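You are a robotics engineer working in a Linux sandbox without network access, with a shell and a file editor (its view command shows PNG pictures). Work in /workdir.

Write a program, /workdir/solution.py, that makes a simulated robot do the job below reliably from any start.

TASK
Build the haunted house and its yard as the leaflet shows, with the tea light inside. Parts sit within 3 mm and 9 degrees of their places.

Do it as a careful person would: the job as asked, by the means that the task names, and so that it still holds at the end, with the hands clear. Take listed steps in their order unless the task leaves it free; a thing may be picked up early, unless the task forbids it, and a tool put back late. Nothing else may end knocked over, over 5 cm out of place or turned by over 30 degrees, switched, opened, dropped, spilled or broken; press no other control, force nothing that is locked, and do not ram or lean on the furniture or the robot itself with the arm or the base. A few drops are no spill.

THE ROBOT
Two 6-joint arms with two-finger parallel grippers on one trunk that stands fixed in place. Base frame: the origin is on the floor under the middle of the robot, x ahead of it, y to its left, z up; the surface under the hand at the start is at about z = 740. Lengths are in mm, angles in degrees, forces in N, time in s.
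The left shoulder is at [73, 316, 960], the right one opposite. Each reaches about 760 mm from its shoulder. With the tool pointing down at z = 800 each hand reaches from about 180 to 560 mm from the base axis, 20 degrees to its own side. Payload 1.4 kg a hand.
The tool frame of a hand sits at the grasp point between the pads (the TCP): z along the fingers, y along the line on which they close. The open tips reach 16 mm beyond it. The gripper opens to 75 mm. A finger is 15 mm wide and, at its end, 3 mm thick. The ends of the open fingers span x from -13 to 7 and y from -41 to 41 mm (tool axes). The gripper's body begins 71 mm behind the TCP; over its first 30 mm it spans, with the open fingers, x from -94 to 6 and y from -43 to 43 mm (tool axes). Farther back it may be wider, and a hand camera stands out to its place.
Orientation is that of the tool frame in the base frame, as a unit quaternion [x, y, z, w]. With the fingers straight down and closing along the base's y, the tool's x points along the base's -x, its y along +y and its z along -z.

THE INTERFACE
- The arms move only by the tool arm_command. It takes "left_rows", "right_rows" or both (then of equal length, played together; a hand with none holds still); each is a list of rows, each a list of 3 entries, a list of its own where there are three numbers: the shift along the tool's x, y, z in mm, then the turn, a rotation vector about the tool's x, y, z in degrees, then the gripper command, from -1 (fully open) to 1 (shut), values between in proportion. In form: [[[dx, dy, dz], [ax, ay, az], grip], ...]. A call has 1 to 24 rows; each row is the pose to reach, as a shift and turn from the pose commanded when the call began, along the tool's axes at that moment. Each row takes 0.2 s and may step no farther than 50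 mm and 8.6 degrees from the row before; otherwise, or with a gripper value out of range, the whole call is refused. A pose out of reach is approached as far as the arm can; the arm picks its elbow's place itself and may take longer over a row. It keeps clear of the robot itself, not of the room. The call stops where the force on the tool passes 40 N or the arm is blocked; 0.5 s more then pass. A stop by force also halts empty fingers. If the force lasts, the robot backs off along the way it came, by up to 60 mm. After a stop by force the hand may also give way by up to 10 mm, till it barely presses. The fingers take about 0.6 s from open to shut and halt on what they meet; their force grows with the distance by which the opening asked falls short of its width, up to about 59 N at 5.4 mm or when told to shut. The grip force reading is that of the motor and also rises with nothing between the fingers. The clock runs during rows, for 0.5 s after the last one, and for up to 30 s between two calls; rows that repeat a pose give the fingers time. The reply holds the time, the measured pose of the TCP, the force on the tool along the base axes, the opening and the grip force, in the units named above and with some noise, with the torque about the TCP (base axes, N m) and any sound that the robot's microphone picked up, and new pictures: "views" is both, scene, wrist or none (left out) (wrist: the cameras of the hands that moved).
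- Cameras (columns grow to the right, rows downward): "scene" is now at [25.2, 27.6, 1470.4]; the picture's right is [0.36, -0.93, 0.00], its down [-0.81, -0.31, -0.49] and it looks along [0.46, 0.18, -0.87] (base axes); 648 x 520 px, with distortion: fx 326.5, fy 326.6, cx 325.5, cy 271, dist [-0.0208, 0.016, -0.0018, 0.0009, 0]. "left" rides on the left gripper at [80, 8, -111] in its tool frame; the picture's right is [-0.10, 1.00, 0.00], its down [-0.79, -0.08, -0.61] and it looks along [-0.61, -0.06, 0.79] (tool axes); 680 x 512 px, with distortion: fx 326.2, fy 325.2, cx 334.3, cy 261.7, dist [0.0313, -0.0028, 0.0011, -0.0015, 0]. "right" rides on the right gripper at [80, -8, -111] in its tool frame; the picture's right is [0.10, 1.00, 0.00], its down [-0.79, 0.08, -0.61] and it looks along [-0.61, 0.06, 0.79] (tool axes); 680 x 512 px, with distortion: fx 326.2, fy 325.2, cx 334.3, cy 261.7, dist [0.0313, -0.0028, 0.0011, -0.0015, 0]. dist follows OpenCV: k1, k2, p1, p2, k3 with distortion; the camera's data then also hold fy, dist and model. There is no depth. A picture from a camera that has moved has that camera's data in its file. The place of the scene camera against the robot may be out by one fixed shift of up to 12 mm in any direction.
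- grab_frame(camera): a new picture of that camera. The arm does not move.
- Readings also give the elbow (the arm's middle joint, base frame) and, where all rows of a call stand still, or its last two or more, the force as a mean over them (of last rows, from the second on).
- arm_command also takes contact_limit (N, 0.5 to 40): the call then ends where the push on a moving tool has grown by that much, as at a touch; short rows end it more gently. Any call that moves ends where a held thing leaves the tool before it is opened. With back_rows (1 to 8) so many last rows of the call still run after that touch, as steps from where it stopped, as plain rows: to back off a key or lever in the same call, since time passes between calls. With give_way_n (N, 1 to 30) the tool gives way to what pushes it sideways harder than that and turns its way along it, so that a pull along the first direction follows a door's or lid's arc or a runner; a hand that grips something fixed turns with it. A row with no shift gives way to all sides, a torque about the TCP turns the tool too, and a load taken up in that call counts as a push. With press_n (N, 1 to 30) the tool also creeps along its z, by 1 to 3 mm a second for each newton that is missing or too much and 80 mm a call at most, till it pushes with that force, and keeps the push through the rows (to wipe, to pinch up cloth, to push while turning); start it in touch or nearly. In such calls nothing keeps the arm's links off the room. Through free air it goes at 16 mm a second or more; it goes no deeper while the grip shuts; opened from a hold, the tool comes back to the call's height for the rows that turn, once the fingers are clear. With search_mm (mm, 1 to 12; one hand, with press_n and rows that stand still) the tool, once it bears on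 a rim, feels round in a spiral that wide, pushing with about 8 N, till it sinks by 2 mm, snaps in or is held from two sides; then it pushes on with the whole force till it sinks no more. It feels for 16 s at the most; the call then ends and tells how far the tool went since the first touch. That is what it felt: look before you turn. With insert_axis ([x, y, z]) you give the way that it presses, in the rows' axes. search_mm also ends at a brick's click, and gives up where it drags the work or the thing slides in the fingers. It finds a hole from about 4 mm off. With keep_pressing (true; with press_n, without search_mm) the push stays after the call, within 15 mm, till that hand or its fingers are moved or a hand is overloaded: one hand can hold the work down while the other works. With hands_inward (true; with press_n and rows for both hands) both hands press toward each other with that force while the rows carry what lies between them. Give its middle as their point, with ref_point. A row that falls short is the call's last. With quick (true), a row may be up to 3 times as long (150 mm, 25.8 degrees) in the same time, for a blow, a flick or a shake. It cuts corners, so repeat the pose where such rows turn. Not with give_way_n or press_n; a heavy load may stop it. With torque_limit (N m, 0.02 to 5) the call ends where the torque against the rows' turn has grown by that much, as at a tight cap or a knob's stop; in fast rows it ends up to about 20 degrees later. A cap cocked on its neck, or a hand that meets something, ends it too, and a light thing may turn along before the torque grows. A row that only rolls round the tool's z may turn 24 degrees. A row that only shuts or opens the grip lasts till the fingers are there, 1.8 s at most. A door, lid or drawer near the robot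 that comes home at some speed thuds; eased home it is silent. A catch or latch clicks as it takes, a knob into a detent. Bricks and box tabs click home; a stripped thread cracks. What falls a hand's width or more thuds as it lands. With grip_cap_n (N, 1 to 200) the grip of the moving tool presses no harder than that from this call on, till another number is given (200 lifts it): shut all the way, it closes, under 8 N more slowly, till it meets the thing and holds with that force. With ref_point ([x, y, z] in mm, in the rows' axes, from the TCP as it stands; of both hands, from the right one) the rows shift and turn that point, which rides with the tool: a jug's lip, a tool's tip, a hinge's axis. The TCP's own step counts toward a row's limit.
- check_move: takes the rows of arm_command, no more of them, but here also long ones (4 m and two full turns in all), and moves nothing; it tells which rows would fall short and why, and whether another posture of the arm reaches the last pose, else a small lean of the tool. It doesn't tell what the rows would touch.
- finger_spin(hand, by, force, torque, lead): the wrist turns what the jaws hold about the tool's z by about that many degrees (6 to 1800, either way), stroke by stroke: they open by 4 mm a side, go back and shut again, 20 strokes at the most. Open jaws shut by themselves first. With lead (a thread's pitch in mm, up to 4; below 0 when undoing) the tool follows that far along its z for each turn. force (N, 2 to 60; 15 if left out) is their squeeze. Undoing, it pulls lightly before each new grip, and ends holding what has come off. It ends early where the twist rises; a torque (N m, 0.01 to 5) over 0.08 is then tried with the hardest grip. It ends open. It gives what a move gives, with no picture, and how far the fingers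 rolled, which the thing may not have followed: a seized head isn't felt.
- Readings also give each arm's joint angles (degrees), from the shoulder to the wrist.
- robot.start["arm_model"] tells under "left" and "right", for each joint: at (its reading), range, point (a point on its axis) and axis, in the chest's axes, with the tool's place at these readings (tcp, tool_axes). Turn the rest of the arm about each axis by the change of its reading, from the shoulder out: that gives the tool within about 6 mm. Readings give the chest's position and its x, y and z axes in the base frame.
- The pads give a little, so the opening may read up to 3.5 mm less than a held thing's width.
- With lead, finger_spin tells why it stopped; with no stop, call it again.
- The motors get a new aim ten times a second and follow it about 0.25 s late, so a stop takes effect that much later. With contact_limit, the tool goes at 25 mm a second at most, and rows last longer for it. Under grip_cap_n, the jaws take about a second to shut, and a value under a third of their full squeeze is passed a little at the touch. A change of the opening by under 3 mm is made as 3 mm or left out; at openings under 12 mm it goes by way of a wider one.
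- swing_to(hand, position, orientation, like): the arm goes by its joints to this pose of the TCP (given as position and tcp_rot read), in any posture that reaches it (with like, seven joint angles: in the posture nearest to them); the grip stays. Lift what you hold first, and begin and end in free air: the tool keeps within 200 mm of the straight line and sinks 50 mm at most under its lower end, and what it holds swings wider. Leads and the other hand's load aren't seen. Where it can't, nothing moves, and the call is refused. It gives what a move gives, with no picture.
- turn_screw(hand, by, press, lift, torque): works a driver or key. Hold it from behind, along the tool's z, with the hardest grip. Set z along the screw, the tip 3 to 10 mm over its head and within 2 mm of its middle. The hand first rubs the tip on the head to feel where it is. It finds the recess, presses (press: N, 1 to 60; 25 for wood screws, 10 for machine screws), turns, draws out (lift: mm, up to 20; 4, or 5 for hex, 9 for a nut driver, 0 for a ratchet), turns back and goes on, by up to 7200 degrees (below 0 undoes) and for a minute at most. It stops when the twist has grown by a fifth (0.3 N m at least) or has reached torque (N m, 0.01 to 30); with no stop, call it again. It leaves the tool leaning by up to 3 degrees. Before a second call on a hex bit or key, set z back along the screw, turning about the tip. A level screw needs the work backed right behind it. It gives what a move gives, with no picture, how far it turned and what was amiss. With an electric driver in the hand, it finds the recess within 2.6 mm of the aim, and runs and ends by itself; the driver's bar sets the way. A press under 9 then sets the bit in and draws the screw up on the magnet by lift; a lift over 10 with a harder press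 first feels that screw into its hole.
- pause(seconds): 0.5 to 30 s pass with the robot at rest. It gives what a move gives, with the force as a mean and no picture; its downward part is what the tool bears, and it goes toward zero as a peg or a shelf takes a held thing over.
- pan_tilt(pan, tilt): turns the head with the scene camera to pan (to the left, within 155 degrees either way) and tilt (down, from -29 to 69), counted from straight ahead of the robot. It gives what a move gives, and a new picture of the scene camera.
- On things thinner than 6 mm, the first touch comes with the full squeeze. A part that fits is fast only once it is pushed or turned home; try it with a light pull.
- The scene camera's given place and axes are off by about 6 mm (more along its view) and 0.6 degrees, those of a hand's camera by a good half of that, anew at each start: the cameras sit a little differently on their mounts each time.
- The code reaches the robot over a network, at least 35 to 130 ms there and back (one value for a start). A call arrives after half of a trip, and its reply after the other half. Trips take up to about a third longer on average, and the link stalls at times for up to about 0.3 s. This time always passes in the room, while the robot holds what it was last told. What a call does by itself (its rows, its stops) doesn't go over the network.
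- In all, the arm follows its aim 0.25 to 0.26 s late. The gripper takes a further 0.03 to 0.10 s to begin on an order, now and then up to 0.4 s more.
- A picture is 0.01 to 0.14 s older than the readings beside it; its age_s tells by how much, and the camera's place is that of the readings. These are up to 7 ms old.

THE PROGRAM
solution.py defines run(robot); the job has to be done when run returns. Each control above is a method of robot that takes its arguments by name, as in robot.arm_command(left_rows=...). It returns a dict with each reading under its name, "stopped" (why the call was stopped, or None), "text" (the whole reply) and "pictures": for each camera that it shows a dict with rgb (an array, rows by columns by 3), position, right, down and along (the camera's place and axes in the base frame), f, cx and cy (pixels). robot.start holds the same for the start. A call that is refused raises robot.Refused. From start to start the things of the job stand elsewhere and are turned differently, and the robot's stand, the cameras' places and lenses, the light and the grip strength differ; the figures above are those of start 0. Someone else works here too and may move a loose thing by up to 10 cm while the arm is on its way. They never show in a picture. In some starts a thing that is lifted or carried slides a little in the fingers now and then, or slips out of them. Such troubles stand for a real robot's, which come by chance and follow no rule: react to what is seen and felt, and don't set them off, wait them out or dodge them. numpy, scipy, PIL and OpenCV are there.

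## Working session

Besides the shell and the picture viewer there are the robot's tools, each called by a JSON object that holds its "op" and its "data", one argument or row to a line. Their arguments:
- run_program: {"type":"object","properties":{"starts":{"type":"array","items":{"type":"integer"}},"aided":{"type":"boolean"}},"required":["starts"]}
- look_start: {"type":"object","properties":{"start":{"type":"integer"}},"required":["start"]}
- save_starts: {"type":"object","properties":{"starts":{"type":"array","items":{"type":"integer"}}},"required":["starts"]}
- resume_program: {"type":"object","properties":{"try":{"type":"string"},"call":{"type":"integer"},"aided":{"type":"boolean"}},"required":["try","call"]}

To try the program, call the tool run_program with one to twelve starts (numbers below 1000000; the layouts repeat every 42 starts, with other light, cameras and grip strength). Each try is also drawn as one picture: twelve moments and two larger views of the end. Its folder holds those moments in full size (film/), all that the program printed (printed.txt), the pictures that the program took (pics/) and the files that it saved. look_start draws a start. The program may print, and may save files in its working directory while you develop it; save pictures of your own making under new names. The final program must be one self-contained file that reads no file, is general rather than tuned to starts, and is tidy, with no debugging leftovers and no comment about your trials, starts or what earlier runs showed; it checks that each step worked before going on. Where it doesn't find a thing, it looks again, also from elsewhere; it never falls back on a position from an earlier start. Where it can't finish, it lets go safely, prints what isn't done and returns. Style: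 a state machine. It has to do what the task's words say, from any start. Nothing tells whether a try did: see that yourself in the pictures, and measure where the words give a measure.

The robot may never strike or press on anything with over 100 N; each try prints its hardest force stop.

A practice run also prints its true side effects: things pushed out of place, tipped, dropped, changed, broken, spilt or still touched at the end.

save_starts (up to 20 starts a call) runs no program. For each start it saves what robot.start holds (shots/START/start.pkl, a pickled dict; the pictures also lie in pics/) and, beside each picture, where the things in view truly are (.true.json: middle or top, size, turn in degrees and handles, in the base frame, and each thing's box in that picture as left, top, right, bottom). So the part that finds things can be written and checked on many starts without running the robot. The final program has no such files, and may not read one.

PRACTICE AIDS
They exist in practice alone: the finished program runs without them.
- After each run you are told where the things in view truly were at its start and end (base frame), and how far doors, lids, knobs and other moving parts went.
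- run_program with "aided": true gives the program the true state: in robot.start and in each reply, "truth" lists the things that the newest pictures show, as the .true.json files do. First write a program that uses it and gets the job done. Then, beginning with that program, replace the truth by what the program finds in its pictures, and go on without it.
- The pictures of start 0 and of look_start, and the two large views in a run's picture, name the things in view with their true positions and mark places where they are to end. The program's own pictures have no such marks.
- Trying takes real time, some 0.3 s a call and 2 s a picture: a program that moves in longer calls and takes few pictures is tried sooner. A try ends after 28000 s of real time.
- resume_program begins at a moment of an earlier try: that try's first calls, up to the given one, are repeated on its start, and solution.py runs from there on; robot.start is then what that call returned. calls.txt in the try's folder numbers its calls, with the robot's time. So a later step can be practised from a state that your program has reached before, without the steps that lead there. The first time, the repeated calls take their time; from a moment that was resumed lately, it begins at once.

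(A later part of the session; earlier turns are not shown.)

```bash
cd /workdir/dev; cat src/70_skills.py
```

```text
# --------------------------------------------------------------------------
# Skills: taking hold, measuring what is held, fitting it, letting go
# --------------------------------------------------------------------------

IN_FINGERS = np.array([0.7, 0.2, 0.7, 0.3, 0.7, 0.3])  # doubt about a held piece, in the tool's axes
SLIPS = np.array([1.0, 0, 1.0, 0, 1.5, 0])  # how it may slide there
SEATED, LAID = [0.3, 0.3, 0.15, 0.6, 0.2, 0.4], [1.5, 1.5, 0.3, 0.3, 0.3, 1.5]
NUDGED = np.array([1.0, 1.0, 0, 0, 0, 0.5])
FLEX, PAD_GIVE = [0.1, 0.15, 0.2, 0.6, 0.6, 0.5], [0.5, 0.3, 0.5, 1.0, 0.7, 0.7]  # under a push, unseen by the motors
LANDING = np.array([0, -2.0])  # where a leading edge is set down: along its joint, and across it toward the far wall
SLIP_ON_SLOPE, SUNK = 2.4, -1.5  # how far it slips downhill as it lands; how deep it is once it has hooked in
SOFT_GRIP, FULL_GRIP, MOST_STALLS = 25, 200, 8


def rubbing(phase, force):
    """A sideways force that goes round a figure of eight once while the phase goes from 0 to 1."""
    return force * np.array([0.6 * math.sin(4 * math.pi * phase), math.sin(2 * math.pi * phase), 0])


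class Hand:
    """One hand at work on one thing."""

    def __init__(self, finder, side, name, grasp):
        self.finder, self.belief, self.arms, self.eyes = finder, finder.belief, finder.arms, finder.eyes
        self.side, self.name, self.grasp = side, name, grasp
        self.watched_from = []  # the directions from which the other hand has looked at the held piece

    def holds(self):
        return self.belief.things[self.name].parent == self.side

    def grips(self):
        return abs(self.belief.arms[self.side].opening + 1 - self.grasp.width) < 1.8 + 0.07 * self.grasp.width

    def check_grip(self):
        if not self.grips():
            raise Trouble(f"the {self.name} is not between the fingers")

    def tool_for(self, pose):
        """Where the tool is when the held piece is at this pose."""
        return pose @ inv(self.belief.local(self.name))

    def ways_out(self, tool, lean):
        """The ways from a grasp to free air that are in reach, each with its cost: along the fingers, then up."""
        room, opening = Room(self.belief), (1 - self.arms.grips[self.side]) * FULL_OPENING / 2
        for back, up in itertools.product((0, 18, BACK_OFF, 45, 60, 85), (0, 25, 50, 80, 110)):
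            corner = tool @ shift(z=-back) @ lean
            way = [corner, shift(z=up) @ corner]
            spare = self.belief.slack(self.side, np.array([drawn_in(self.side, pose, 3) for pose in way])).min()
            if back + up > 30 and spare > 0:
                passed = np.array(between(tool, corner, 12) + between(*way, 12))
                free = room.clearance(self.side, passed, opening, alone=True)
                merit = min(free[-1], 18) + 5 * min(free.min(), 4) + 6 * min(spare, 2.5)
                yield math.hypot(back, up) / 8 + 1.2 * up / 50 - merit, way

    def way_out(self, tool):
        """The best of them; the hand leans on its way only if the arm is at its limits."""
        for leans in ([np.eye(4)], *([turn(axis, way * angle) for axis in (0, 1) for way in (1, -1)] for angle in (4, 9))):
            ways = [way for lean in leans for way in self.ways_out(tool, lean)]
            if ways:
                return min(ways, key=lambda entry: entry[0])[1]
        raise NoRoute(f"no way to or from the {self.name}")

    @property
    def carrier(self):
        """The board that the thing stands in, or the loose thing itself."""
        return self.belief.things[self.name].parent or self.name

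    def sight(self):
        """Find the thing and its board in the hand's own picture; gives the carrier's fit."""
        picture = self.eyes.take(self.side)
        self.eyes.fingers(picture)
        if self.carrier in LOOSE:
            self.finder.boards_in(picture)
        fit = self.eyes.find(picture, self.carrier, LOOSE_MOVES if self.carrier in LOOSE else BOARD_MOVES)
        if fit and self.carrier != self.name:
            self.eyes.find(picture, self.name)
        return fit

    def take_hold(self, lean):
        def grip():
            return self.belief.pose(self.name) @ turn(0, lean) @ self.grasp.pose

        self.arms.set_opening(self.side, jaw_gap(self.grasp, True))
        planned = grip()
        corner, start = self.way_out(planned)
        self.arms.go(self.side, start, [corner, planned])
        if not self.sight():
            raise Missing(self.carrier)
        if gap(planned, grip())[0] > 12:
            raise Trouble(f"the {self.name} has moved")
        planned, corner = grip(), grip() @ inv(planned) @ corner
        self.arms.slide(self.side, corner, planned)
        fit = self.sight()
        if fit is not None and fit.share < 0.25 or gap(planned, grip())[0] > 9:
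            self.arms.slide(self.side, corner, start)
            raise Missing(self.carrier)
        if gap(self.belief.pose(self.side), grip())[0] < 18:
            self.arms.settle(self.side, grip(), (2.0, 0.9, 2.0))
        if gap(self.belief.pose(self.side), grip())[0] > 10:
            self.arms.slide(self.side, corner, start)
            raise Trouble(f"the hand is held up at the {self.name}")
        self.arms.jaws(self.side, 0, grip_cap_n=SOFT_GRIP if self.name == "tea light" else FULL_GRIP)
        self.check_grip()

    def attach(self):
        """The pads have centred the piece and set it square between them."""
        off = untwist(inv(self.belief.pose(self.side)) @ self.belief.pose(self.name) @ self.grasp.pose)
        self.belief.put(self.name, self.side, twist(off * (1, 0, 1, 0, 1, 0)) @ inv(self.grasp.pose), [0] * 6)
        self.belief.loosen(self.name, IN_FINGERS, self.grasp.pose)

    def board_stays(self, board):
        fit = self.eyes.thing(self.eyes.take(self.side), board)
        return fit is None or fit.share > 0.45

    def draw_out(self, spot, depth):
        """Lift the piece straight out of its joint, rocking it if it binds. Tells whether it came; else it is put back."""
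        start, piece = self.belief.pose(self.side), self.belief.pose(self.name)
        up = (self.belief.pose(spot.board) @ spot.place)[:3, 2] if spot.board else np.array([0, 0, 1.0])

        def rise(height):
            self.arms.slide(self.side, shift(*height * up) @ start, step=6)
            self.check_grip()
            return (self.belief.pose(self.side) - start)[:3, 3] @ up

        for sideways in (0, 0.8, 1.5):
            if sideways:
                self.arms.play(self.side, [self.arms.bearing(
                    self.side, shift(*part * depth * up) @ start, piece[:3, :3] @ rubbing(2 * part, sideways) + 1.5 * up,
                    piece[:3, 3]) for part in np.linspace(0, 1, 24)])
            short = depth + HOVER - rise(depth + HOVER)
            doubtful = spot.joint == "slot" and depth > 5 and short > 1.5
            if spot.joint == "flat" or short < 5.3 and (not doubtful or self.board_stays(spot.board)):
                return True
            if rise(0) > 4.5:  # it had come out, and now stands on the board
                rise(depth + HOVER)
                return True
        return False

    def get_clear(self, spot):
        """Lift the piece off a joint, if it is still at it."""
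        if spot.board:
            x, y, z = (inv(self.belief.pose(spot.board) @ spot.place) @ self.belief.pose(self.name))[:3, 3]
            if math.hypot(x, y) < 15 and z < spot.stroke + 6:
                self.draw_out(spot, spot.stroke - z)

    def set_down(self):
        """Lower the piece onto whatever is under it, and let go."""
        tools = np.array([shift(z=-depth) @ self.belief.pose(self.side) for depth in range(0, 400, 4)])
        self.arms.slide(self.side, tools[np.argmax(Room(self.belief).clearance(self.side, tools) < 2)])
        self.let_go()
        self.belief.attach(self.name, None, LAID)
        self.withdraw()

    def let_go(self):
        self.arms.relax(self.side)
        self.arms.jaws(self.side, jaw_gap(self.grasp, False), grip_cap_n=FULL_GRIP)

    def withdraw(self):
        self.arms.slide(self.side, *self.way_out(self.belief.pose(self.side)), step=12)

    def leave(self, spot, pose):
        """Let go of the piece, which sits at a spot, and draw the hand back."""
        self.let_go()
        if spot.joint == "flat":
            pose = self.belief.pose(self.name)
            self.belief.put(self.name, None, flat(*pose[:2, 3], TOP, heading(pose)), LAID)
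        else:
            self.belief.put(self.name, spot.board, pose, SEATED)
        self.withdraw()

    def drag(self, board, goal):
        """Slide a board over the table."""
        here, riders = self.belief.pose(board), Room(self.belief).lying_on(board)
        hold, pull = inv(here) @ self.belief.pose(self.side), unit(goal[:3, 3] - here[:3, 3])
        force = (2.0 if board == "base" else 4.0) * pull + (0, 0, 0.7)
        self.arms.play(self.side, [self.arms.bearing(self.side, pose @ hold, force, pose[:3, 3])
                                   for pose in [here] + between(here, goal, 10, 2.5)])
        self.let_go()
        moved = self.belief.pose(self.side) @ inv(hold)
        self.belief.put(board, None, flat(*moved[:2, 3], TOP, heading(moved)), [2.5, 2.5, 0.1, 0.05, 0.05, 1.5])
        for name in riders:
            self.belief.put(name, None, self.belief.pose(board) @ inv(here) @ self.belief.pose(name), LOOSE_MOVES)
        self.withdraw()


class Fitting:
    """A held piece is fitted at a spot, watched by the other hand's camera."""

    def __init__(self, hand, spot, pose, manner):
        self.hand, self.spot, self.pose, self.manner = hand, spot, pose, manner
        self.belief, self.arms, self.eyes = hand.belief, hand.arms, hand.eyes
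        self.side, self.name, self.watcher = hand.side, hand.name, None
        self.edge, self.draw, self.lean = hooking(spot.joint, manner) if manner else (np.zeros(3), 1, 0.0)
        self.aim = (LANDING + (SLIP_ON_SLOPE * pose[2, 0], 0)) * bool(manner)

    def seat(self):
        """Where the piece is to end; a cross-lap follows the pieces that it goes onto."""
        belief, mouth, offset = self.belief, self.pose @ shift(z=self.spot.stroke), np.zeros(3)
        for mate in self.spot.mates:
            moved = inv(mouth) @ belief.local(mate) @ inv(belief.things[mate].nominal) @ mouth
            offset[:2] += np.clip(moved[:2, 3], -2.5, 2.5) / len(self.spot.mates)
        if self.name == "bat":  # a push on the ridge's outer end would lever it up
            offset[1] += 0.8 * self.pose[1, 1]
        return belief.pose(self.spot.board) @ self.pose @ shift(*offset)

    def state(self):
        """The piece's offsets and turns from its seat."""
        return untwist(inv(self.seat()) @ self.belief.pose(self.name))

    def tool(self, relative):
        return self.hand.tool_for(self.seat() @ relative)

    def leaning(self, along, across, height, lean=90.0):
        """The piece's pose with its leading edge so far from the joint's mouth."""
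        return shift(z=self.spot.stroke) @ leaning(self.edge, np.clip(self.lean, -lean, lean), (along, across * self.draw, height))

    def leading(self, state):
        """How far the leading edge is from the joint's mouth."""
        return (apply(twist(state), [self.edge])[0] - self.edge - (0, 0, self.spot.stroke)) * (1, self.draw, 1)

    def engaged(self):
        """Whether the piece is so deep in a cross-lap that it might take its mates along if it were drawn out."""
        state = self.state()
        return self.spot.joint == "lap" and state[2] < self.spot.stroke / 2 - 3 and norm(state[:2]) < 9

    def push(self, relative, press, sideways=(0, 0, 0), point=(0, 0, 0), way=(0, 0, 0)):
        """The command that holds the piece at a pose and has it push; on a slope, it presses more downward than inward."""
        seat = self.seat()
        force = seat[:3, :3] @ sideways - press * unit(seat[:3, 2] + (0, 0, 1))
        return self.arms.bearing(self.side, self.tool(relative), force, apply(seat @ relative, [point])[0], seat[:3, :3] @ way)

    def bear(self, across, press, pull, way):
        """The command under which the leading edge, so far across from where it is, presses and pulls on its way."""
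        axes = self.seat()[:3, :3] * (1, self.draw, 1)
        move = shift(*across * axes[:, 1])
        return self.arms.bearing(self.side, move @ self.belief.pose(self.side), axes @ (0, pull, -press),
                                 apply(move @ self.belief.pose(self.name), [self.edge])[0], axes @ way)

    def arrive(self):
        self.arms.go(self.side, self.tool(self.leaning(*self.aim, HOVER)), [self.tool(np.eye(4))])
        self.hand.check_grip()

    def post_watcher(self):
        """The other hand goes where it sees the piece's face and the board from a new side, clear of all that is to come."""
        def direction(tool):
            return unit((tool @ camera_mount(other))[:3, 3] - middle)

        other, piece, seated = OTHER[self.side], self.belief.pose(self.name), self.tool(np.eye(4))
        busy = np.array([self.belief.pose(self.side), seated, seated @ shift(z=-60), shift(z=70) @ seated])
        middle = apply(np.array([piece, self.seat()]), SKINS[kind_of(self.name)]).mean((0, 1))
        views = self.eyes.best_views(other, middle, [self.name, self.name, self.spot.board], (160, 360),
                                     facing=None if self.name in LOOSE else piece[:3, 1])
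        views.sort(key=lambda view: any(direction(view) @ old > 0.96 for old in self.hand.watched_from))
        self.watcher = None
        for view in views[:8]:
            if Room(self.belief).suppose(other, view).from_other_arm(self.side, busy).min() > 10:
                try:
                    self.arms.travel(other, self.arms.posture_for(other, view))
                    self.watcher = other
                    self.hand.watched_from.append(direction(view))
                    return
                except NoRoute:
                    continue

    def look(self):
        """Pictures of the piece and its joint; tells by how many cameras the board and the piece were seen."""
        seen = Counter()
        for camera in filter(None, (self.watcher, self.side)):
            picture = self.eyes.take(camera)
            slips = 6 * SLIPS if camera == self.watcher or self.name in ROOFS else None
            seen["board"] += bool(self.eyes.find(picture, self.spot.board, BOARD_MOVES))
            for mate in self.spot.mates:
                self.eyes.find(picture, mate)
            seen[camera] += bool(self.eyes.find(picture, self.name, slips, self.hand.grasp.pose))
        return seen

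    def measure(self, from_elsewhere):
        """Make sure of where the piece sits in the fingers and where its joint is."""
        self.belief.loosen(self.name, SLIPS, self.hand.grasp.pose)
        self.belief.loosen(self.spot.board, NUDGED)
        for attempt in range(3):
            if attempt or from_elsewhere or self.watcher is None:
                self.post_watcher()
            seen = self.look()
            if seen["board"] and (seen[self.watcher] or seen[self.side] and (attempt or self.name in LOOSE)):
                return
        if not seen["board"]:
            raise Missing(self.spot.board)

    def glance(self):
        """The state as the cameras show it while the piece is pressed, and arm and pads have given a little."""
        belief, board = self.belief, self.spot.board
        pictures = [self.eyes.take(camera) for camera in (self.watcher, self.side) if camera]
        belief.loosen(board, 0.7 * NUDGED)
        for picture in pictures[:-1]:
            self.eyes.find(picture, board, BOARD_MOVES)
        unstrained = belief.x.copy(), belief.P.copy()
        belief.loosen((self.side, "wobble"), FLEX)
        belief.loosen(self.name, PAD_GIVE, self.hand.grasp.pose)
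        self.eyes.find(pictures[-1], board)
        for picture in pictures:
            self.eyes.find(picture, self.name, 6 * SLIPS if picture.camera == self.watcher else None, self.hand.grasp.pose)
        state = self.state()
        belief.x, belief.P = unstrained
        return state

    def hover(self, relative, tolerance):
        self.arms.slide(self.side, self.tool(relative))
        self.arms.settle(self.side, self.tool(relative), tolerance, self.belief.local(self.name) @ shift(*self.edge), 3)

    def follow(self, *legs):
        """Go through commands, each reached in its number of rows. They may lie beyond the arm's reach."""
        aims = [self.arms.aims[self.side]]
        for aim, rows in legs:
            aims += ramp(aims[-1], aim, rows)
        with suppress(NoRoute):
            self.arms.play(self.side, aims[1:])
        self.hand.check_grip()

    def wiggle(self, relative, press, sideways):
        """Press, and rub round."""
        self.follow(*((self.push(relative @ turn(2, 0.9 * math.cos(6 * math.pi * phase)), press, rubbing(phase, sideways)), 1)
                      for phase in np.linspace(0, 1, 13)))

    def sweep(self, height, first):
        """Slide the piece's foot to and fro across its slot, under a light press."""
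        self.follow(*((self.push(shift(0, way, height), press, (0, 1.7 * way, 0), way=(0, 3 * way, -1)), rows)
                      for way, press, rows in ((0, 1.3, 2), (first, 1.3, 5), (-first, 1.3, 9), (0, self.press, 4))))

    def land(self):
        """Set the leading edge down in the joint's mouth; gives its height. If it misses, lift it and aim off."""
        dipped = -0.6 if self.spot.joint == "slot" else SUNK
        for highest in (1.5, 1.5, 2.5, 2.5):
            self.hover(self.leaning(*self.aim, 3.5), (1.3, 1.3, 2.0))
            self.arms.slide(self.side, self.tool(self.leaning(*self.aim, -2.7)), step=2.5)
            along, across, height = self.leading(self.glance())
            landed = abs(along) < 1.45 and -3.7 < across < -0.3 and height < highest
            if landed or height < dipped and abs(along) < 2.0 and across < 1.2:
                return height
            lag = self.leading(self.state())[:2] - self.aim
            self.aim = np.clip(self.aim - 0.75 * ((along, across) - LANDING - 0.4 * lag), LANDING - 4.5, LANDING + 4.5)
        return None

    def hook(self, height):
        """Draw the leading edge, lightly pressed, against the joint's far wall; tells whether it has caught there."""
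        down, onward = (0, 0, -3), (0, 3, 1.5)
        for pull in (1.2, 2.0, 2.8):
            if height < SUNK:
                break
            before, drawn = self.leading(self.state())[2], self.bear(2.5, 1.1, pull, onward)
            self.follow((self.bear(0, 1.2, 0, down), 2), (drawn, 4), (drawn, 1), (self.bear(2.5, 2.6, pull / 2, down), 3))
            along, across, height = (0, 0, -3) if self.leading(self.state())[2] < before - 2.2 else self.leading(self.glance())
            if abs(along) > 2.7 or across > 3:
                return False
            if self.spot.joint == "slot" and across > -1.1:  # a slot is too narrow for a leaning edge to sink far
                return across < 1.5
        return height < SUNK

    def right(self):
        """Turn the piece upright about its leading edge."""
        pull = np.array([0, 1.3 * self.draw, 0])
        self.follow((self.push(self.leaning(0, 0.3, -2.5), 2.2, pull, self.edge), 2),
                    (self.push(self.leaning(0, 0.3, -4, 3.0), 2.7, pull / 2, self.edge), 6), (self.push(np.eye(4), self.press), 4))

    def lower(self):
        """Lower the piece in short steps; where it is held up, centre it anew, or rub it in."""
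        stroke, stalls = self.spot.stroke, 0
        if not self.engaged():
            self.hover(shift(z=stroke + 4), (0.9, 0.7, 2.5))
        while self.state()[2] > 1.5:
            wanted = max(self.state()[2] - 9, -2.0)
            self.arms.slide(self.side, self.tool(shift(z=wanted)), step=5)
            self.hand.check_grip()
            _, across, height = self.state()[:3]
            if height < 1.5 or height < wanted + 3.5 and abs(across) < 3.2:
                continue
            stalls, (_, across, seen) = stalls + 1, self.glance()[:3]
            if seen < 1.6 or stalls > MOST_STALLS:
                return seen < 1.6
            if self.name in GABLES and seen < TAB + 2.5 and stalls % 2:
                self.sweep(height, -math.copysign(1, across))
            elif seen < stroke - 4 and (seen < TAB + 2.5 and abs(across) < 2.5 or stalls % 3 == 0):
                self.wiggle(shift(z=height), self.press, 0.3 * self.press + 0.35 * min(stalls, 4))
            else:
                eased = shift(z=height + np.clip(abs(across), 3, 6))
                self.hover(eased, 9.0)
                self.belief.loosen(self.spot.board, NUDGED)
                self.look()
                self.hover(eased, (0.6, 0.6, 2.5))
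        return True

    @property
    def press(self):
        return 1.5 if self.name == "bat" else 2.8

    def press_home(self):
        """Rub the piece down till it is seen to be home."""
        highest, widest = {"recess": (5.5, 4.0), "flat": (3.0, 8.0)}.get(self.spot.joint, (1.6, 3.0))
        for sideways in (0.4, 0.6, 0):
            seen = self.glance()
            missed = self.manner and seen[2] > self.spot.stroke - 1 and (self.spot.joint != "slot" or norm(seen[:2]) > 1.8)
            if seen[2] < highest or not sideways or missed:
                return seen[2] < highest and norm(seen[:2]) < widest
            self.wiggle(np.eye(4), self.press, sideways * self.press)

    def insert(self):
        """Tells whether the piece went home."""
        if self.spot.joint == "flat":
            self.arms.slide(self.side, self.tool(np.eye(4)), step=5)
            self.follow((self.push(np.eye(4), self.press), 4))
        elif self.manner:
            height = self.land()
            if height is None or not self.hook(height):
                return False
            self.right()
        elif not self.lower():
            return False
        return self.press_home()

    def back_out(self):
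        """Take the piece off its joint, upright and centred so that it does not bind; tells whether it came.

        Deep in a cross-lap it is only eased.
        """
        height = self.state()[2]
        if self.engaged():
            self.arms.slide(self.side, self.tool(shift(z=height + 2)))
            return True
        if height < self.spot.stroke - 2.5:
            self.arms.slide(self.side, self.tool(shift(z=height)))
        if not self.hand.draw_out(self.spot, max(self.spot.stroke - self.state()[2], -9)):
            return False
        self.arms.slide(self.side, self.tool(self.leaning(*self.aim, HOVER)))
        return True
```

```bash
cd /workdir/dev; cat src/80_job.py src/50_moving.py
```

```text
# --------------------------------------------------------------------------
# The job, as a state machine
# --------------------------------------------------------------------------

MOST_TROUBLES, MOST_FITTINGS, MOST_INSPECTIONS = 8, 3, 3


class State(Enum):
    SURVEY = auto()
    CALIBRATE = auto()
    EXAMINE = auto()
    ARRANGE = auto()
    PLAN = auto()
    PICK = auto()
    CARRY = auto()
    FIT = auto()
    RELEASE = auto()
    CHECK = auto()
    RECOVER = auto()
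    RETRIEVE = auto()
    INSPECT = auto()
    FINISH = auto()
    END = auto()


class Job:
    def __init__(self, robot):
        rng = np.random.default_rng(1)
        self.robot, self.belief = robot, Belief()
        self.arms, self.eyes = Arms(robot, self.belief, rng), Eyes(robot, self.belief, rng)
        self.finder = Finder(robot, self.belief, self.arms, self.eyes)
        self.spots = STOCK | {name: LYING for name in LOOSE}
        self.planner = Planner(self.belief, self.spots)
        self.todo, self.undone = list(LEAFLET), []
        self.missing, self.unexamined, self.uncalibrated = list(SEARCHES), set(LOOSE), list(SIDE)
        self.arranged, self.inspections = False, 0
        self.troubles, self.tried = Counter(), {name: [] for name in LEAFLET}
        self.slide = self.hop = self.hand = self.fitting = self.trouble = None
        self.misfits = []  # the spots and manners in which the held piece has not gone in

    def run(self):
        state = State.SURVEY
        while state is not State.END:
            state = self.step(state)
        self.report()

    def report(self):
        if self.undone + self.todo:
            print("Not done:", ", ".join(self.undone + self.todo))
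        else:
            print("The haunted house and its yard are built.")

    def step(self, state):
        try:
            return getattr(self, state.name.lower())()
        except (Trouble, self.robot.Refused, ValueError) as trouble:
            print(f"{state.name.lower()}: {trouble}")
            self.trouble = trouble
            blamed = trouble.name if isinstance(trouble, Missing) and trouble.name in LOOSE else self.current()
            self.troubles[blamed] += 1
            if self.troubles[blamed] > MOST_TROUBLES + 4:
                return State.END if state is State.FINISH else State.FINISH
            return State.RECOVER

    def current(self):
        return self.todo[0] if self.todo else None

    def holding(self):
        return self.hand is not None and self.hand.holds()

    def give_up(self, name):
        """Leave a piece out, and with it those that rest on it."""
        if name in self.todo:
            self.todo.remove(name)
            self.undone.append(name)
        for other in (other for other, spot in LEAFLET.items() if name in spot.mates):
            self.give_up(other)

    def write_off(self, name):
        print("not found:", name)
        self.belief.put(name, None, NOWHERE, [0] * 6)
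        self.give_up(name)

    def survey(self):
        hopeless = [name for name in self.missing if name in LOOSE and self.troubles[name] >= MOST_TROUBLES]
        self.unexamined |= set(self.missing) & set(LOOSE)
        lost = self.finder.survey([name for name in self.missing if name not in hopeless])
        if set(lost) & set(BOARDS):
            print("not found:", ", ".join(lost))
            return State.FINISH
        for name in lost + hopeless:
            self.write_off(name)
        self.missing = []
        return State.CALIBRATE

    def calibrate(self):
        while self.uncalibrated:
            self.finder.calibrate(self.uncalibrated[0])
            self.uncalibrated.pop(0)
        return State.EXAMINE

    def examine(self):
        """Look closely at the loose things that have been moved, or may have been."""
        lying = set(self.planner.lying())
        if lying - self.unexamined:
            self.unexamined |= self.finder.strayed(lying - self.unexamined)
        for name in sorted(self.unexamined & lying):
            self.finder.examine(name)
            self.unexamined.discard(name)
        if self.holding():
            return State.CARRY
        return State.PLAN if self.arranged else State.ARRANGE

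    def arrange(self):
        """Draw the base, or a rack, nearer where the arms could not do the rest well."""
        rest = self.todo, self.finder.front
        self.slide = self.slide or self.planner.rack_slide(*rest) or self.planner.base_slide(*rest)
        if self.slide is None:
            self.arranged = True
            return State.PLAN
        for name in self.planner.swept(self.slide):
            self.hop = self.planner.next_hop(name, self.tried[name], aside=True)
            return State.PICK
        slide, self.slide = self.slide, None
        handle = self.planner.handle(slide)
        if handle is None:
            raise NoWay(f"no way to hold the {slide.board}")
        self.hand = Hand(self.finder, handle.start.hand, handle.start.name, handle.start.grasps[handle.index])
        self.hand.take_hold(0)
        self.planner.slid[slide.board] += 1
        self.unexamined.update(Room(self.belief).lying_on(slide.board))
        self.hand.drag(slide.board, slide.goal)
        if not self.hand.sight():
            raise Missing(slide.board)
        return State.EXAMINE

    def plan(self):
        if self.troubles[self.current()] >= MOST_TROUBLES:
            self.give_up(self.current())
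        if not self.todo:
            return State.INSPECT
        if self.spots[self.current()] is LEAFLET[self.current()] and self.finder.confirm(self.current()):
            self.todo.remove(self.current())
            return State.PLAN
        self.slide = self.planner.rack_slide(self.todo, self.finder.front)
        if self.slide:
            return State.ARRANGE
        name = self.planner.in_the_way(self.current())
        self.hop = self.planner.next_hop(name or self.current(), self.tried[name or self.current()], aside=bool(name))
        return State.PICK

    def pick(self):
        start, index = self.hop.start, self.hop.index
        self.hand = Hand(self.finder, start.hand, start.name, start.grasps[index])
        self.fitting, self.misfits = None, []
        self.tried[start.name].append((start.hand, index))
        self.hand.take_hold(start.manner(index))
        place = self.belief.things[start.name].nominal
        self.hand.attach()
        if self.spots[start.name] is LEAFLET[start.name] and start.spot.joint == "lap":
            self.fitting = Fitting(self.hand, LEAFLET[start.name], place, 0)
            if self.fitting.engaged():
                return State.FIT
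        if not self.hand.draw_out(start.spot, start.spot.stroke):
            self.hand.leave(start.spot, place)
            raise Trouble(f"the {start.name} binds")
        return State.CARRY

    def carry(self):
        end, manner = self.planner.end_for(self.hop, self.misfits)
        self.fitting = Fitting(self.hand, end.spot, end.pose, manner)
        self.fitting.arrive()
        return State.FIT

    def fit(self):
        fitting = self.fitting
        for attempt in range(MOST_FITTINGS):
            fitting.measure(from_elsewhere=attempt > 1)
            if fitting.insert() or not fitting.back_out():
                return State.RELEASE
        self.misfits.append((fitting.spot, fitting.manner))
        if fitting.spot.joint != "pegs":
            self.unexamined.update(self.planner.lying())
        raise Trouble(f"the {fitting.name} does not go in")

    def release(self):
        self.spots[self.hand.name] = self.fitting.spot
        self.hand.leave(self.fitting.spot, self.fitting.pose)
        return State.CHECK

    def check(self):
        name, fitting = self.hand.name, self.fitting
        if fitting.spot.joint == "flat":
            self.unexamined.add(name)
            return State.EXAMINE
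        if not self.finder.confirm(name, [camera for camera in (fitting.watcher, fitting.side) if camera]):
            self.belief.loosen(name, LOOSE_IN_PLACE)
            raise Trouble(f"the {name} does not sit in its place")
        if fitting.spot is LEAFLET[name]:
            self.todo.remove(name)
        return State.EXAMINE

    def recover(self):
        """Get the hand free, and go on from what the trouble has left."""
        if isinstance(self.trouble, NoRoute) and self.hand is not None:
            with suppress(NoRoute):
                self.arms.park(OTHER[self.hand.side])
        if self.holding() and not self.hand.grips():
            return State.RETRIEVE
        if self.holding() and self.fitting and self.fitting.engaged():
            return State.RELEASE
        if self.holding():
            self.hand.get_clear(self.fitting.spot if self.fitting else self.hop.start.spot)
        elif self.hand is not None and self.arms.grips[self.hand.side] == 1:
            self.hand.let_go()
            self.hand.withdraw()
        if isinstance(self.trouble, NoRoute):
            self.arms.park_both()
        if isinstance(self.trouble, NoWay):
            self.arranged, self.slide = False, None
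            if self.troubles[self.current()] > 1:
                self.missing = self.planner.lying()
        if isinstance(self.trouble, Missing):
            self.missing = [name for name in SEARCHES if name == self.trouble.name or name in self.missing]
            self.arranged &= self.trouble.name != "base"
        return State.SURVEY if self.missing else State.CALIBRATE

    def retrieve(self):
        """Find a piece that has slipped from the fingers: in the joint that it was over, or else on the table."""
        name, last = self.hand.name, self.belief.pose(self.hand.name)
        self.belief.attach(name, None, LOOSE_IN_PLACE)
        self.hand.let_go()
        self.hand.withdraw()
        for station in filter(None, (self.hop.start, self.fitting)):
            spot = station.spot
            if spot.board and gap(self.belief.pose(spot.board) @ station.pose, last)[0] < spot.stroke + 30:
                self.belief.put(name, spot.board, station.pose, SEATED)
                if self.finder.confirm(name):
                    self.spots[name] = self.spots[name] if station is self.hop.start else spot
                    return State.PLAN
        self.spots[name] = LYING
        if name in LOOSE:
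            self.belief.put(name, None, flat(*last[:2, 3], TOP, 0), LOOSE_MOVES)
            self.missing.append(name)
            return State.SURVEY
        self.write_off(name)
        return State.PLAN

    def inspect(self):
        """Look over the whole work; a piece that has come out of its place is fitted anew, unless others rest on it."""
        self.inspections += 1
        built = [name for name in LEAFLET if name not in self.undone]
        for name in self.finder.displaced(built):
            covered = name == "tea light" or any(name in LEAFLET[other].mates for other in built)
            self.belief.loosen(name, LOOSE_IN_PLACE)
            (self.undone if covered or self.inspections >= MOST_INSPECTIONS else self.todo).append(name)
        return State.PLAN if self.todo else State.FINISH

    def finish(self):
        if self.holding():
            self.hand.set_down()
        self.arms.park_both()
        return State.END


def run(robot):
    Job(robot).run()
# --------------------------------------------------------------------------
# Moving the arms
# --------------------------------------------------------------------------

STICTION = np.array([0.09, 0.42, 0.22, 0.2, 0.1, 0.3])  # how far each joint trails its command while it moves
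STIFFNESS = np.array([80, 80, 80, 12, 10, 10]) * 1000 * math.pi / 180  # N mm per degree


class Trouble(Exception):
    """A step did not go as it should."""


class NoRoute(Trouble):
    """An arm cannot get there; it has touched nothing."""


def between(A, B, step=49.0, turn_step=8.4):
    """Poses on the straight way from A to B, without A."""
    d = untwist(inv(A) @ B)
    count = max(1, math.ceil(norm(d[:3]) / step), math.ceil(norm(d[3:]) / turn_step))
    return ramp(A, B, count)


def lead(move):
    """What the joints' commands must be ahead by, against their friction, for a move of the joints."""
    return STICTION * np.clip(move / 0.08, -1, 1)


def ramp(A, B, count):
    return list(A @ twist(np.arange(1, count + 1)[:, None] / count * untwist(inv(A) @ B)))


class Arms:
    def __init__(self, robot, belief, rng):
        self.robot, self.belief, self.rng = robot, belief, rng
        belief.read(robot.start)
        self.aims = {hand: arm.reading for hand, arm in belief.arms.items()}
        self.grips = {hand: -1.0 for hand in SIDE}

    def play(self, hand, aims, **options):
        """Lead a hand through poses given as the arm reads them."""
        aims = [pose for A, B in zip([self.aims[hand], *aims], aims) for pose in between(A, B)]
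        for first in range(0, len(aims), 24):
            some = aims[first:first + 24]
            steps = untwist(inv(self.aims[hand]) @ np.array(some))
            rows = [[step[:3].tolist(), step[3:].tolist(), self.grips[hand]] for step in steps]
            reply = self.robot.arm_command(**{hand + "_rows": rows}, **options)
            self.belief.read(reply)
            short = next((reply[key] for key in reply if "reach" in key), None)
            self.aims[hand] = self.belief.arms[hand].reading if short or reply["stopped"] else some[-1]
            if short:
                raise NoRoute(f"the {hand} arm fell short: {short}")
            if reply["stopped"]:
                raise Trouble(f"the {hand} arm stopped: {reply['stopped']}")

    def set_opening(self, hand, opening):
        """The jaws go to this opening with the hand's next move."""
        self.grips[hand] = 1 - 2 * opening / FULL_OPENING

    def jaws(self, hand, opening, **options):
        self.set_opening(hand, opening)
        self.play(hand, [self.aims[hand]] * 2, **options)

    def posture_for(self, hand, goal):
        """The posture for a true tool pose, or for one a little short of it."""
        for short in (0, 2, 4):
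            posture = self.belief.posture(hand, drawn_in(hand, goal, short))
            if slack(posture) > -1:
                return posture
        raise NoRoute(f"a pose is out of the {hand} arm's reach")

    def travel(self, hand, posture, insist=False, step=45.0):
        """Go to a posture round all obstacles; if it insists, also by a narrow way."""
        room = Room(self.belief)
        room.openings[hand] = max(room.openings[hand], (1 - self.grips[hand]) * FULL_OPENING / 2)
        route = room.route(hand, posture, self.rng) or insist and room.route(hand, posture, self.rng, 4.0)
        if not route:
            raise NoRoute(f"no free way for the {hand} arm")
        aims, last = [], posture_of(hand, self.aims[hand])
        for q in route:
            fine = forward(hand, last + np.linspace(0, 1, 41)[:, None] * (q - last))
            distances, angles = gap(fine[:-1], fine[1:])
            along = np.r_[0, np.cumsum(np.maximum(distances / step, angles / 7.5))]
            parts = np.interp(np.linspace(0, along[-1], math.ceil(along[-1]) + 2)[1:], along, np.linspace(0, 1, 41))
            aims += list(forward(hand, last + parts[:, None] * (q - last)))
            aims.append(aims[-1])
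            last = q
        self.play(hand, aims)

    def park(self, hand, posture=PARKED):
        if abs(self.belief.arms[hand].joints - posture).max() > 3:
            self.travel(hand, posture, posture is PARKED)

    def park_both(self):
        """One arm may be in the other's way, so each gets a second turn."""
        for hand in SIDE:
            with suppress(NoRoute):
                self.park(hand)
        for hand in SIDE:
            self.park(hand)

    def go(self, hand, goal, then=()):
        """Travel to a true tool pose. The other arm makes way for it, and for the poses that follow."""
        posture, other = self.posture_for(hand, goal), OTHER[hand]
        for aside in (self.belief.arms[other].joints, HOME, PARKED):
            room = Room(self.belief).suppose(other, self.belief.tools(other, aside))
            if aside is PARKED or room.from_other_arm(hand, np.array([goal, *then])).min() > 22:
                try:
                    self.park(other, aside)
                    return self.travel(hand, posture, aside is PARKED)
                except NoRoute:
                    if aside is PARKED:
                        raise

    def slide(self, hand, *goals, step=15.0):
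        """Go straight to each of some true tool poses."""
        aims, last = [], posture_of(hand, self.belief.arms[hand].reading)
        for goal in goals:
            wanted = self.posture_for(hand, goal)
            start, end = forward(hand, np.array([last, wanted]) + lead(wanted - last))
            aims += [start] + between(start, end, step, 3.0)
            last = wanted
        self.play(hand, aims)

    def settle(self, hand, goal, tolerance, frame=np.eye(4), tries=4):
        """Correct the tool's pose until a frame that rides on it is where it should be."""
        for _ in range(tries):
            if (abs(untwist(inv(goal @ frame) @ self.belief.pose(hand) @ frame)[:3]) < tolerance).all():
                return
            self.slide(hand, goal)

    def bearing(self, hand, goal, force, point, way=(0, 0, 0)):
        """The command under which the tool, at a true pose and about to move a short way, exerts a force at a point."""
        wanted = self.posture_for(hand, goal)
        moved = apply(forward(hand, wanted + np.vstack([np.zeros(6), 0.01 * np.eye(6)])), apply(inv(goal), [point]))[:, 0]
        torques = (moved[1:] - moved[0]) @ force / math.radians(0.01)
        return forward(hand, wanted + lead(self.posture_for(hand, shift(*way) @ goal) - wanted) + torques / STIFFNESS)

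    def relax(self, hand):
        """Stop pushing, and stay where the arm is."""
        self.play(hand, ramp(self.aims[hand], self.belief.arms[hand].reading, 2))
```

```bash
cd /workdir/dev; cat src/45_eyes.py src/30_belief.py
```

```text
class Eyes:
    def __init__(self, robot, belief, rng):
        self.robot, self.belief, self.rng = robot, belief, rng
        self.lenses = {camera: Lens(data) for camera, data in robot.start["pictures"].items()}

    def take(self, camera):
        return Picture(camera, self.robot.grab_frame(camera=camera)["pictures"][camera])

    def match(self, picture, edges, relation, least_share, floor=None):
        """Fit edges to a picture; None if they are not in view."""
        T, H, prior = self.belief.predict(relation)
        if len(edges) < 12 or edges.in_picture(picture, T)[2].sum() < 8:
            return None
        fit = fine_fit(picture, edges, T, prior, coarse_fit(picture, edges, T, prior, self.rng))
        fit.found, fit.lesson = fit.share > least_share and fit.surprise < 60, (relation, H, prior)
        if floor is not None:
            gained = inv(fit.covariance) - inv(prior)
            fit.covariance = inv(inv(prior) + gained @ inv(np.eye(6) + np.diag(np.square(floor)) @ gained))
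        return fit

    def accept(self, fit):
        if fit:
            self.belief.learn(*fit.lesson, fit.pose, fit.covariance)
        return fit

    def fingers(self, picture):
        hand = picture.camera
        return self.accept(self.match(picture, finger_edges(self.belief.arms[hand].opening),
                                      lambda x: inv(self.belief.mount(hand, x)), 0.5))

    def thing(self, picture, name, without=None, least_share=0.5):
        """Fit a thing, with the pieces that stand in it, where it is believed to be."""
        belief, room = self.belief, Room(self.belief)
        view = belief.camera(picture)
        names = [name] + [child for child in belief.children(name) if child != without]
        edges = Edges.join([room.edges_seen(part, view, picture.camera, picture).moved(
            inv(room.poses[name]) @ room.poses[part]) for part in names])
        fit = self.match(picture, edges, lambda x: inv(belief.camera(picture, x)) @ belief.pose(name, x),
                         least_share, [0.4] * 3 + [0.15] * 3 if len(names) > 1 else None)
        if fit and name in LOOSE:
            fit.found = all(gap(view @ fit.pose, room.poses[other])[0] > 30 for other in LOOSE if other != name)
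        return fit

    def find(self, picture, name, moves=None, frame=np.eye(4), without=None):
        """Learn where a thing is. If it fits poorly, it is also sought as far round as it may have moved."""
        fit = self.thing(picture, name, without)
        if fit is not None and moves is not None and (fit.share < 0.75 or fit.surprise > 25):
            before = self.belief.P.copy()
            self.belief.loosen(name, moves, frame)
            wider = self.thing(picture, name, without)
            leap = wider and self.belief.things[name].parent in SIDE and gap(fit.pose, wider.pose)[0] > 14
            sure = wider and (name in BOARDS or wider.share > (0.82 if leap else 0.68) and wider.amount > 25)
            if sure and wider.share > fit.share + (0.1 if fit.surprise < 25 else -0.03):
                return self.accept(wider)
            self.belief.P = before
        return self.accept(fit)

    def likely_poses(self, picture, name, area, level, yaws, count, apart):
        """The upright poses within an area that fit a picture best, judged coarsely."""
        belief = self.belief
        view, middle = belief.camera(picture), np.mean(area, 0)
        parts = [(name, np.eye(4))] + [(child, belief.local(child)) for child in belief.children(name)]
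        blur = 8 if kind_of(name) in ("base", "rack") else 4
        step = 0.65 * blur * norm(view[:3, 3] - (*middle, level)) / picture.focal[0]
        spots = np.array([shift(x, y, level) for x in np.arange(area[0][0], area[1][0], step)
                          for y in np.arange(area[0][1], area[1][1], step)])
        poses, scores = [], []
        for yaw in yaws:
            eye = inv(flat(*middle, level, yaw)) @ view
            edges = Edges.join([facing_edges(SHAPES[kind_of(part)], (inv(local) @ eye)[:3, 3]).moved(local)
                                for part, local in parts])
            poses.append(spots @ turn(2, yaw))
            scores.append(edge_scores(picture, edges, inv(view) @ poses[-1], blur, 20 * blur))
        poses, scores, best = np.concatenate(poses), np.concatenate(scores), []
        for _ in range(count):
            best.append(poses[scores.argmax()])
            scores[norm(poses[:, :2, 3] - best[-1][:2, 3]) < apart] = -9
        return best

    def choose(self, picture, name, poses, spread, least_share=0.5, trust=lambda pose: 1.0):
        """Put a thing at the one of several poses where it fits the picture best; gives that fit."""
        belief, rated = self.belief, []
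        before = belief.things[name].parent, belief.local(name), spread
        for pose in poses:
            belief.put(name, None, pose, spread)
            fit = self.thing(picture, name, least_share=least_share)
            if fit:
                rated.append((fit.share**2 * min(fit.amount, 30) * trust(belief.camera(picture) @ fit.pose), fit, pose))
        if not rated:
            belief.put(name, *before)
            return None
        _, fit, pose = max(rated, key=lambda entry: entry[0])
        belief.put(name, None, pose, np.multiply(spread, (10, 10, 1, 1, 1, 5)))
        fit.lesson = (fit.lesson[0], *belief.predict(fit.lesson[0])[1:])
        return self.accept(fit)

    def viewpoints(self, hand, target, distances, count=5000, elevations=(12, 90)):
        """Reachable tool poses from which the hand's camera has a point in its clear field."""
        rng, mount = self.rng, camera_mount(hand)
        rise = np.degrees(np.arcsin(rng.uniform(*np.sin(np.radians(elevations)), count)))
        views = (shift(*target) @ turn(2, rng.uniform(0, 360, count)) @ turn(0, 90 + rise)
                 @ twist(np.outer(-rng.uniform(*distances, count), np.eye(6)[2]))
                 @ turn(2, rng.uniform(0, 360, count)) @ turn(0, -rng.uniform(8, 20, count)))
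        tools = views @ inv(mount)
        postures = self.belief.postures(hand, tools)
        good = slack(postures) > 7
        return tools[good], views[good], postures[good]

    def best_views(self, hand, target, names, distances, elevations=(12, 90), facing=None, alone=False):
        """Free tool poses that show the named things, the most telling first."""
        room = Room(self.belief)
        tools, views, postures = self.viewpoints(hand, target, distances, elevations=elevations)
        effort = norm((postures - room.postures[hand]) * (1, 1, 1, 0.5, 0.5, 0.3)) / 100
        aslant = 0 if facing is None else 1 - abs(unit(views[:, :3, 3] - target) @ facing)
        order = np.argsort(0.5 * effort + 2 * aslant + self.rng.uniform(0, 1, len(tools)))
        free = []
        for batch in np.array_split(order[:600], 12):
            if len(free) < 24 and len(batch):
                free += list(batch[room.clearance(hand, tools[batch], alone=alone, rough=True) > 20])
        rated = []
        for i in free[:24]:
            room.suppose(hand, tools[i])
            gain = sum(self.gain(room, name, views[i], hand) for name in names)
            rated.append((gain - effort[i], i))
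        return [tools[i] for _, i in sorted(rated, reverse=True)]

    def gain(self, room, name, view, camera):
        """How much a picture would tell about where a thing is."""
        lens, T = self.lenses[camera], inv(view) @ room.poses[name]
        edges = room.edges_seen(name, view, camera, lens)
        if len(edges) < 12:
            return -5.0
        _, normals, weights = edges.in_picture(lens, T)
        J = np.einsum("ni,nia->na", normals, pixel_jacobian(lens, edges, T))
        J *= np.maximum(self.belief.spread(name), [0.3] * 3 + [0.1] * 3)
        return np.linalg.slogdet(np.eye(6) + (J.T * weights) @ J / (0.35 + weights.sum() / 300))[1] / 2
# --------------------------------------------------------------------------
# What is known: one Kalman filter over the arms' errors and the things' poses
# --------------------------------------------------------------------------

ARM_ERRORS = {  # block: spread before anything is seen
    "stand": [2.5, 2.5, 1.5, 0.2, 0.2, 0.3],
    "zero": [0.7, 1.0, 1.0, 2.0, 2.0, 3.0],
    "gain": [0.15, 0.3, 0.2, 0.25, 0.25, 0.15],
    "sag": [0.1, 0.15, 0.4, 0.5],
    "wobble": [0.04, 0.04, 0.05, 0.15, 0.1, 0.12],
    "mount": [2.3, 2.0, 4.5, 0.3, 0.3, 0.3],
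}
MIDDLE_POSTURE = np.array([0, 40, 70, 60, 90, 0.0])
BACKLASH = 0.125


@dataclass
class Thing:
    kind: str
    parent: str  # a thing, a hand or None for the room
    nominal: np.ndarray


@dataclass
class ArmState:
    reading: np.ndarray = None
    joints: np.ndarray = None
    opening: float = FULL_OPENING
    play: float = 0.0  # how far the first joint's link trails its motor


class Belief:
    def __init__(self):
        self.blocks, self.x, self.P = {}, np.zeros(0), np.zeros((0, 0))
        self.things, self.keep_out = {}, []
        self.arms = {hand: ArmState() for hand in SIDE}
        for hand in SIDE:
            for block, spread in ARM_ERRORS.items():
                self.restart((hand, block), spread)
        self.restart(("scene", "mount"), [7, 7, 10, 0.6, 0.6, 0.6])

    def restart(self, key, spread):
        if key not in self.blocks:
            self.blocks[key] = np.arange(len(spread)) + len(self.x)
            self.x, self.P = np.pad(self.x, (0, len(spread))), np.pad(self.P, (0, len(spread)))
        at = self.blocks[key]
        self.x[at] = self.P[at] = self.P[:, at] = 0
        self.P[at, at] = np.square(spread)

    def loosen(self, name, spread, frame=np.eye(4)):
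        """Allow for a small move of a thing, along and about the axes of a frame within it."""
        at = self.blocks[name]
        moves = untwist(frame @ twist(0.01 * np.diag(spread)) @ inv(frame)) * 100
        self.P[np.ix_(at, at)] += moves.T @ moves

    def spread(self, name):
        at = self.blocks[name]
        return np.sqrt(self.P[at, at])

    def put(self, name, parent, pose, spread):
        """Believe a thing to be at a pose in its parent's frame."""
        self.things[name] = Thing(kind_of(name), parent, pose)
        self.restart(name, spread)

    def attach(self, name, parent, spread):
        self.put(name, parent, inv(self.pose(parent)) @ self.pose(name), spread)

    def children(self, parent):
        return [name for name, thing in self.things.items() if thing.parent == parent]

    def read(self, reply):
        for hand, arm in self.arms.items():
            if hand + "_position" not in reply:
                continue
            reading = shift(*reply[hand + "_position"])
            reading[:3, :3] = Rotation.from_quat(reply[hand + "_tcp_rot"]).as_matrix()
            joints = np.delete(np.array(reply[hand + "_joint angles"], float), 2)
            if arm.joints is not None:
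                self._follow(hand, joints - arm.joints)
            arm.reading, arm.joints = reading, joints
            arm.opening = reply[hand + "_grip_width"]

    def _follow(self, hand, moved):
        """A moving arm takes up its backlash and forgets its last small errors."""
        arm = self.arms[hand]
        arm.play = float(np.clip(arm.play - moved[0], -BACKLASH, BACKLASH))
        kept = np.exp(-np.maximum(abs(moved) - 0.1, 0) / 3 - max(norm(moved) - 0.2, 0) / 25)
        at = self.blocks[hand, "wobble"]
        self.x[at] *= kept
        self.P[at] *= kept[:, None]
        self.P[:, at] *= kept
        self.P[at, at] += (1 - kept**2) * np.square(ARM_ERRORS["wobble"])

    def joint_errors(self, hand, q, x, play):
        part = {block: x[..., self.blocks[hand, block]] for block in ARM_ERRORS}
        errors = part["zero"] + part["wobble"] + part["gain"] * np.radians(q - MIDDLE_POSTURE)
        errors[..., 0] += play
        errors[..., 1:5] += part["sag"] * hand_weight_torques(hand, q)
        return errors

    def stand(self, hand, x):
        shoulder = shift(*SHOULDER * (1, SIDE[hand], 1))
        return shoulder @ twist(x[..., self.blocks[hand, "stand"]]) @ inv(shoulder)

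    def correction(self, hand, q, x=None, play=0.0):
        """The pose that turns a tool reading at this posture into the tool's true pose."""
        x = self.x if x is None else x
        return self.stand(hand, x) @ forward(hand, q + self.joint_errors(hand, q, x, play)) @ inv(forward(hand, q))

    def tools(self, hand, postures):
        """Where the tool truly is when the joints read so."""
        return self.stand(hand, self.x) @ forward(hand, postures + self.joint_errors(hand, postures, self.x, 0.0))

    def postures(self, hand, tools):
        """About what the joints read when the tool is truly at these poses."""
        return backward(hand, inv(self.stand(hand, self.x)) @ tools) - self.x[self.blocks[hand, "zero"]]

    def posture(self, hand, tool):
        """Just what they read at one pose."""
        q = self.postures(hand, tool)
        return q + self.x[self.blocks[hand, "zero"]] - self.joint_errors(hand, q, self.x, self.arms[hand].play)

    def slack(self, hand, tools):
        """The slack at true tool poses; a wrist that reads too little meets its stop sooner."""
        postures = self.postures(hand, tools)
        return np.minimum(slack(postures), slack(postures + self.x[self.blocks[hand, "zero"]] * (0, 0, 0, 1, 0, 0)))

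    def pose(self, name, x=None):
        """True pose of a thing or a tool in the room; rows of states give an array of poses."""
        x = self.x if x is None else x
        if name is None:
            return np.eye(4)
        if name in SIDE:
            arm = self.arms[name]
            return self.correction(name, arm.joints, x, arm.play) @ arm.reading
        return self.pose(self.things[name].parent, x) @ self.local(name, x)

    def local(self, name, x=None):
        return self.things[name].nominal @ twist((self.x if x is None else x)[..., self.blocks[name]])

    def mount(self, hand, x=None):
        return camera_mount(hand) @ twist((self.x if x is None else x)[..., self.blocks[hand, "mount"]])

    def camera(self, picture, x=None):
        x = self.x if x is None else x
        if picture.camera in SIDE:
            return self.pose(picture.camera, x) @ self.mount(picture.camera, x)
        return picture.given @ twist(x[..., self.blocks["scene", "mount"]])

    def predict(self, relation):
        """A pose that depends on the state: its value, Jacobian and covariance."""
        poses = relation(np.vstack([self.x, self.x + 1e-3 * np.eye(len(self.x))]))
        H = untwist(inv(poses[0]) @ poses[1:]).T / 1e-3
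        return poses[0], H, H @ self.P @ H.T + np.diag([1e-3] * 3 + [1e-4] * 3)

    def learn(self, relation, H, prior, found, posterior):
        """Take over the pose and covariance that a measurement gave for a relation."""
        gain = self.P @ H.T @ inv(prior)
        for _ in range(3):
            self.x = self.x + gain @ untwist(inv(relation(self.x)) @ found)
        self.P = self.P - gain @ (prior - posterior) @ gain.T
        self.P = (self.P + self.P.T) / 2
```

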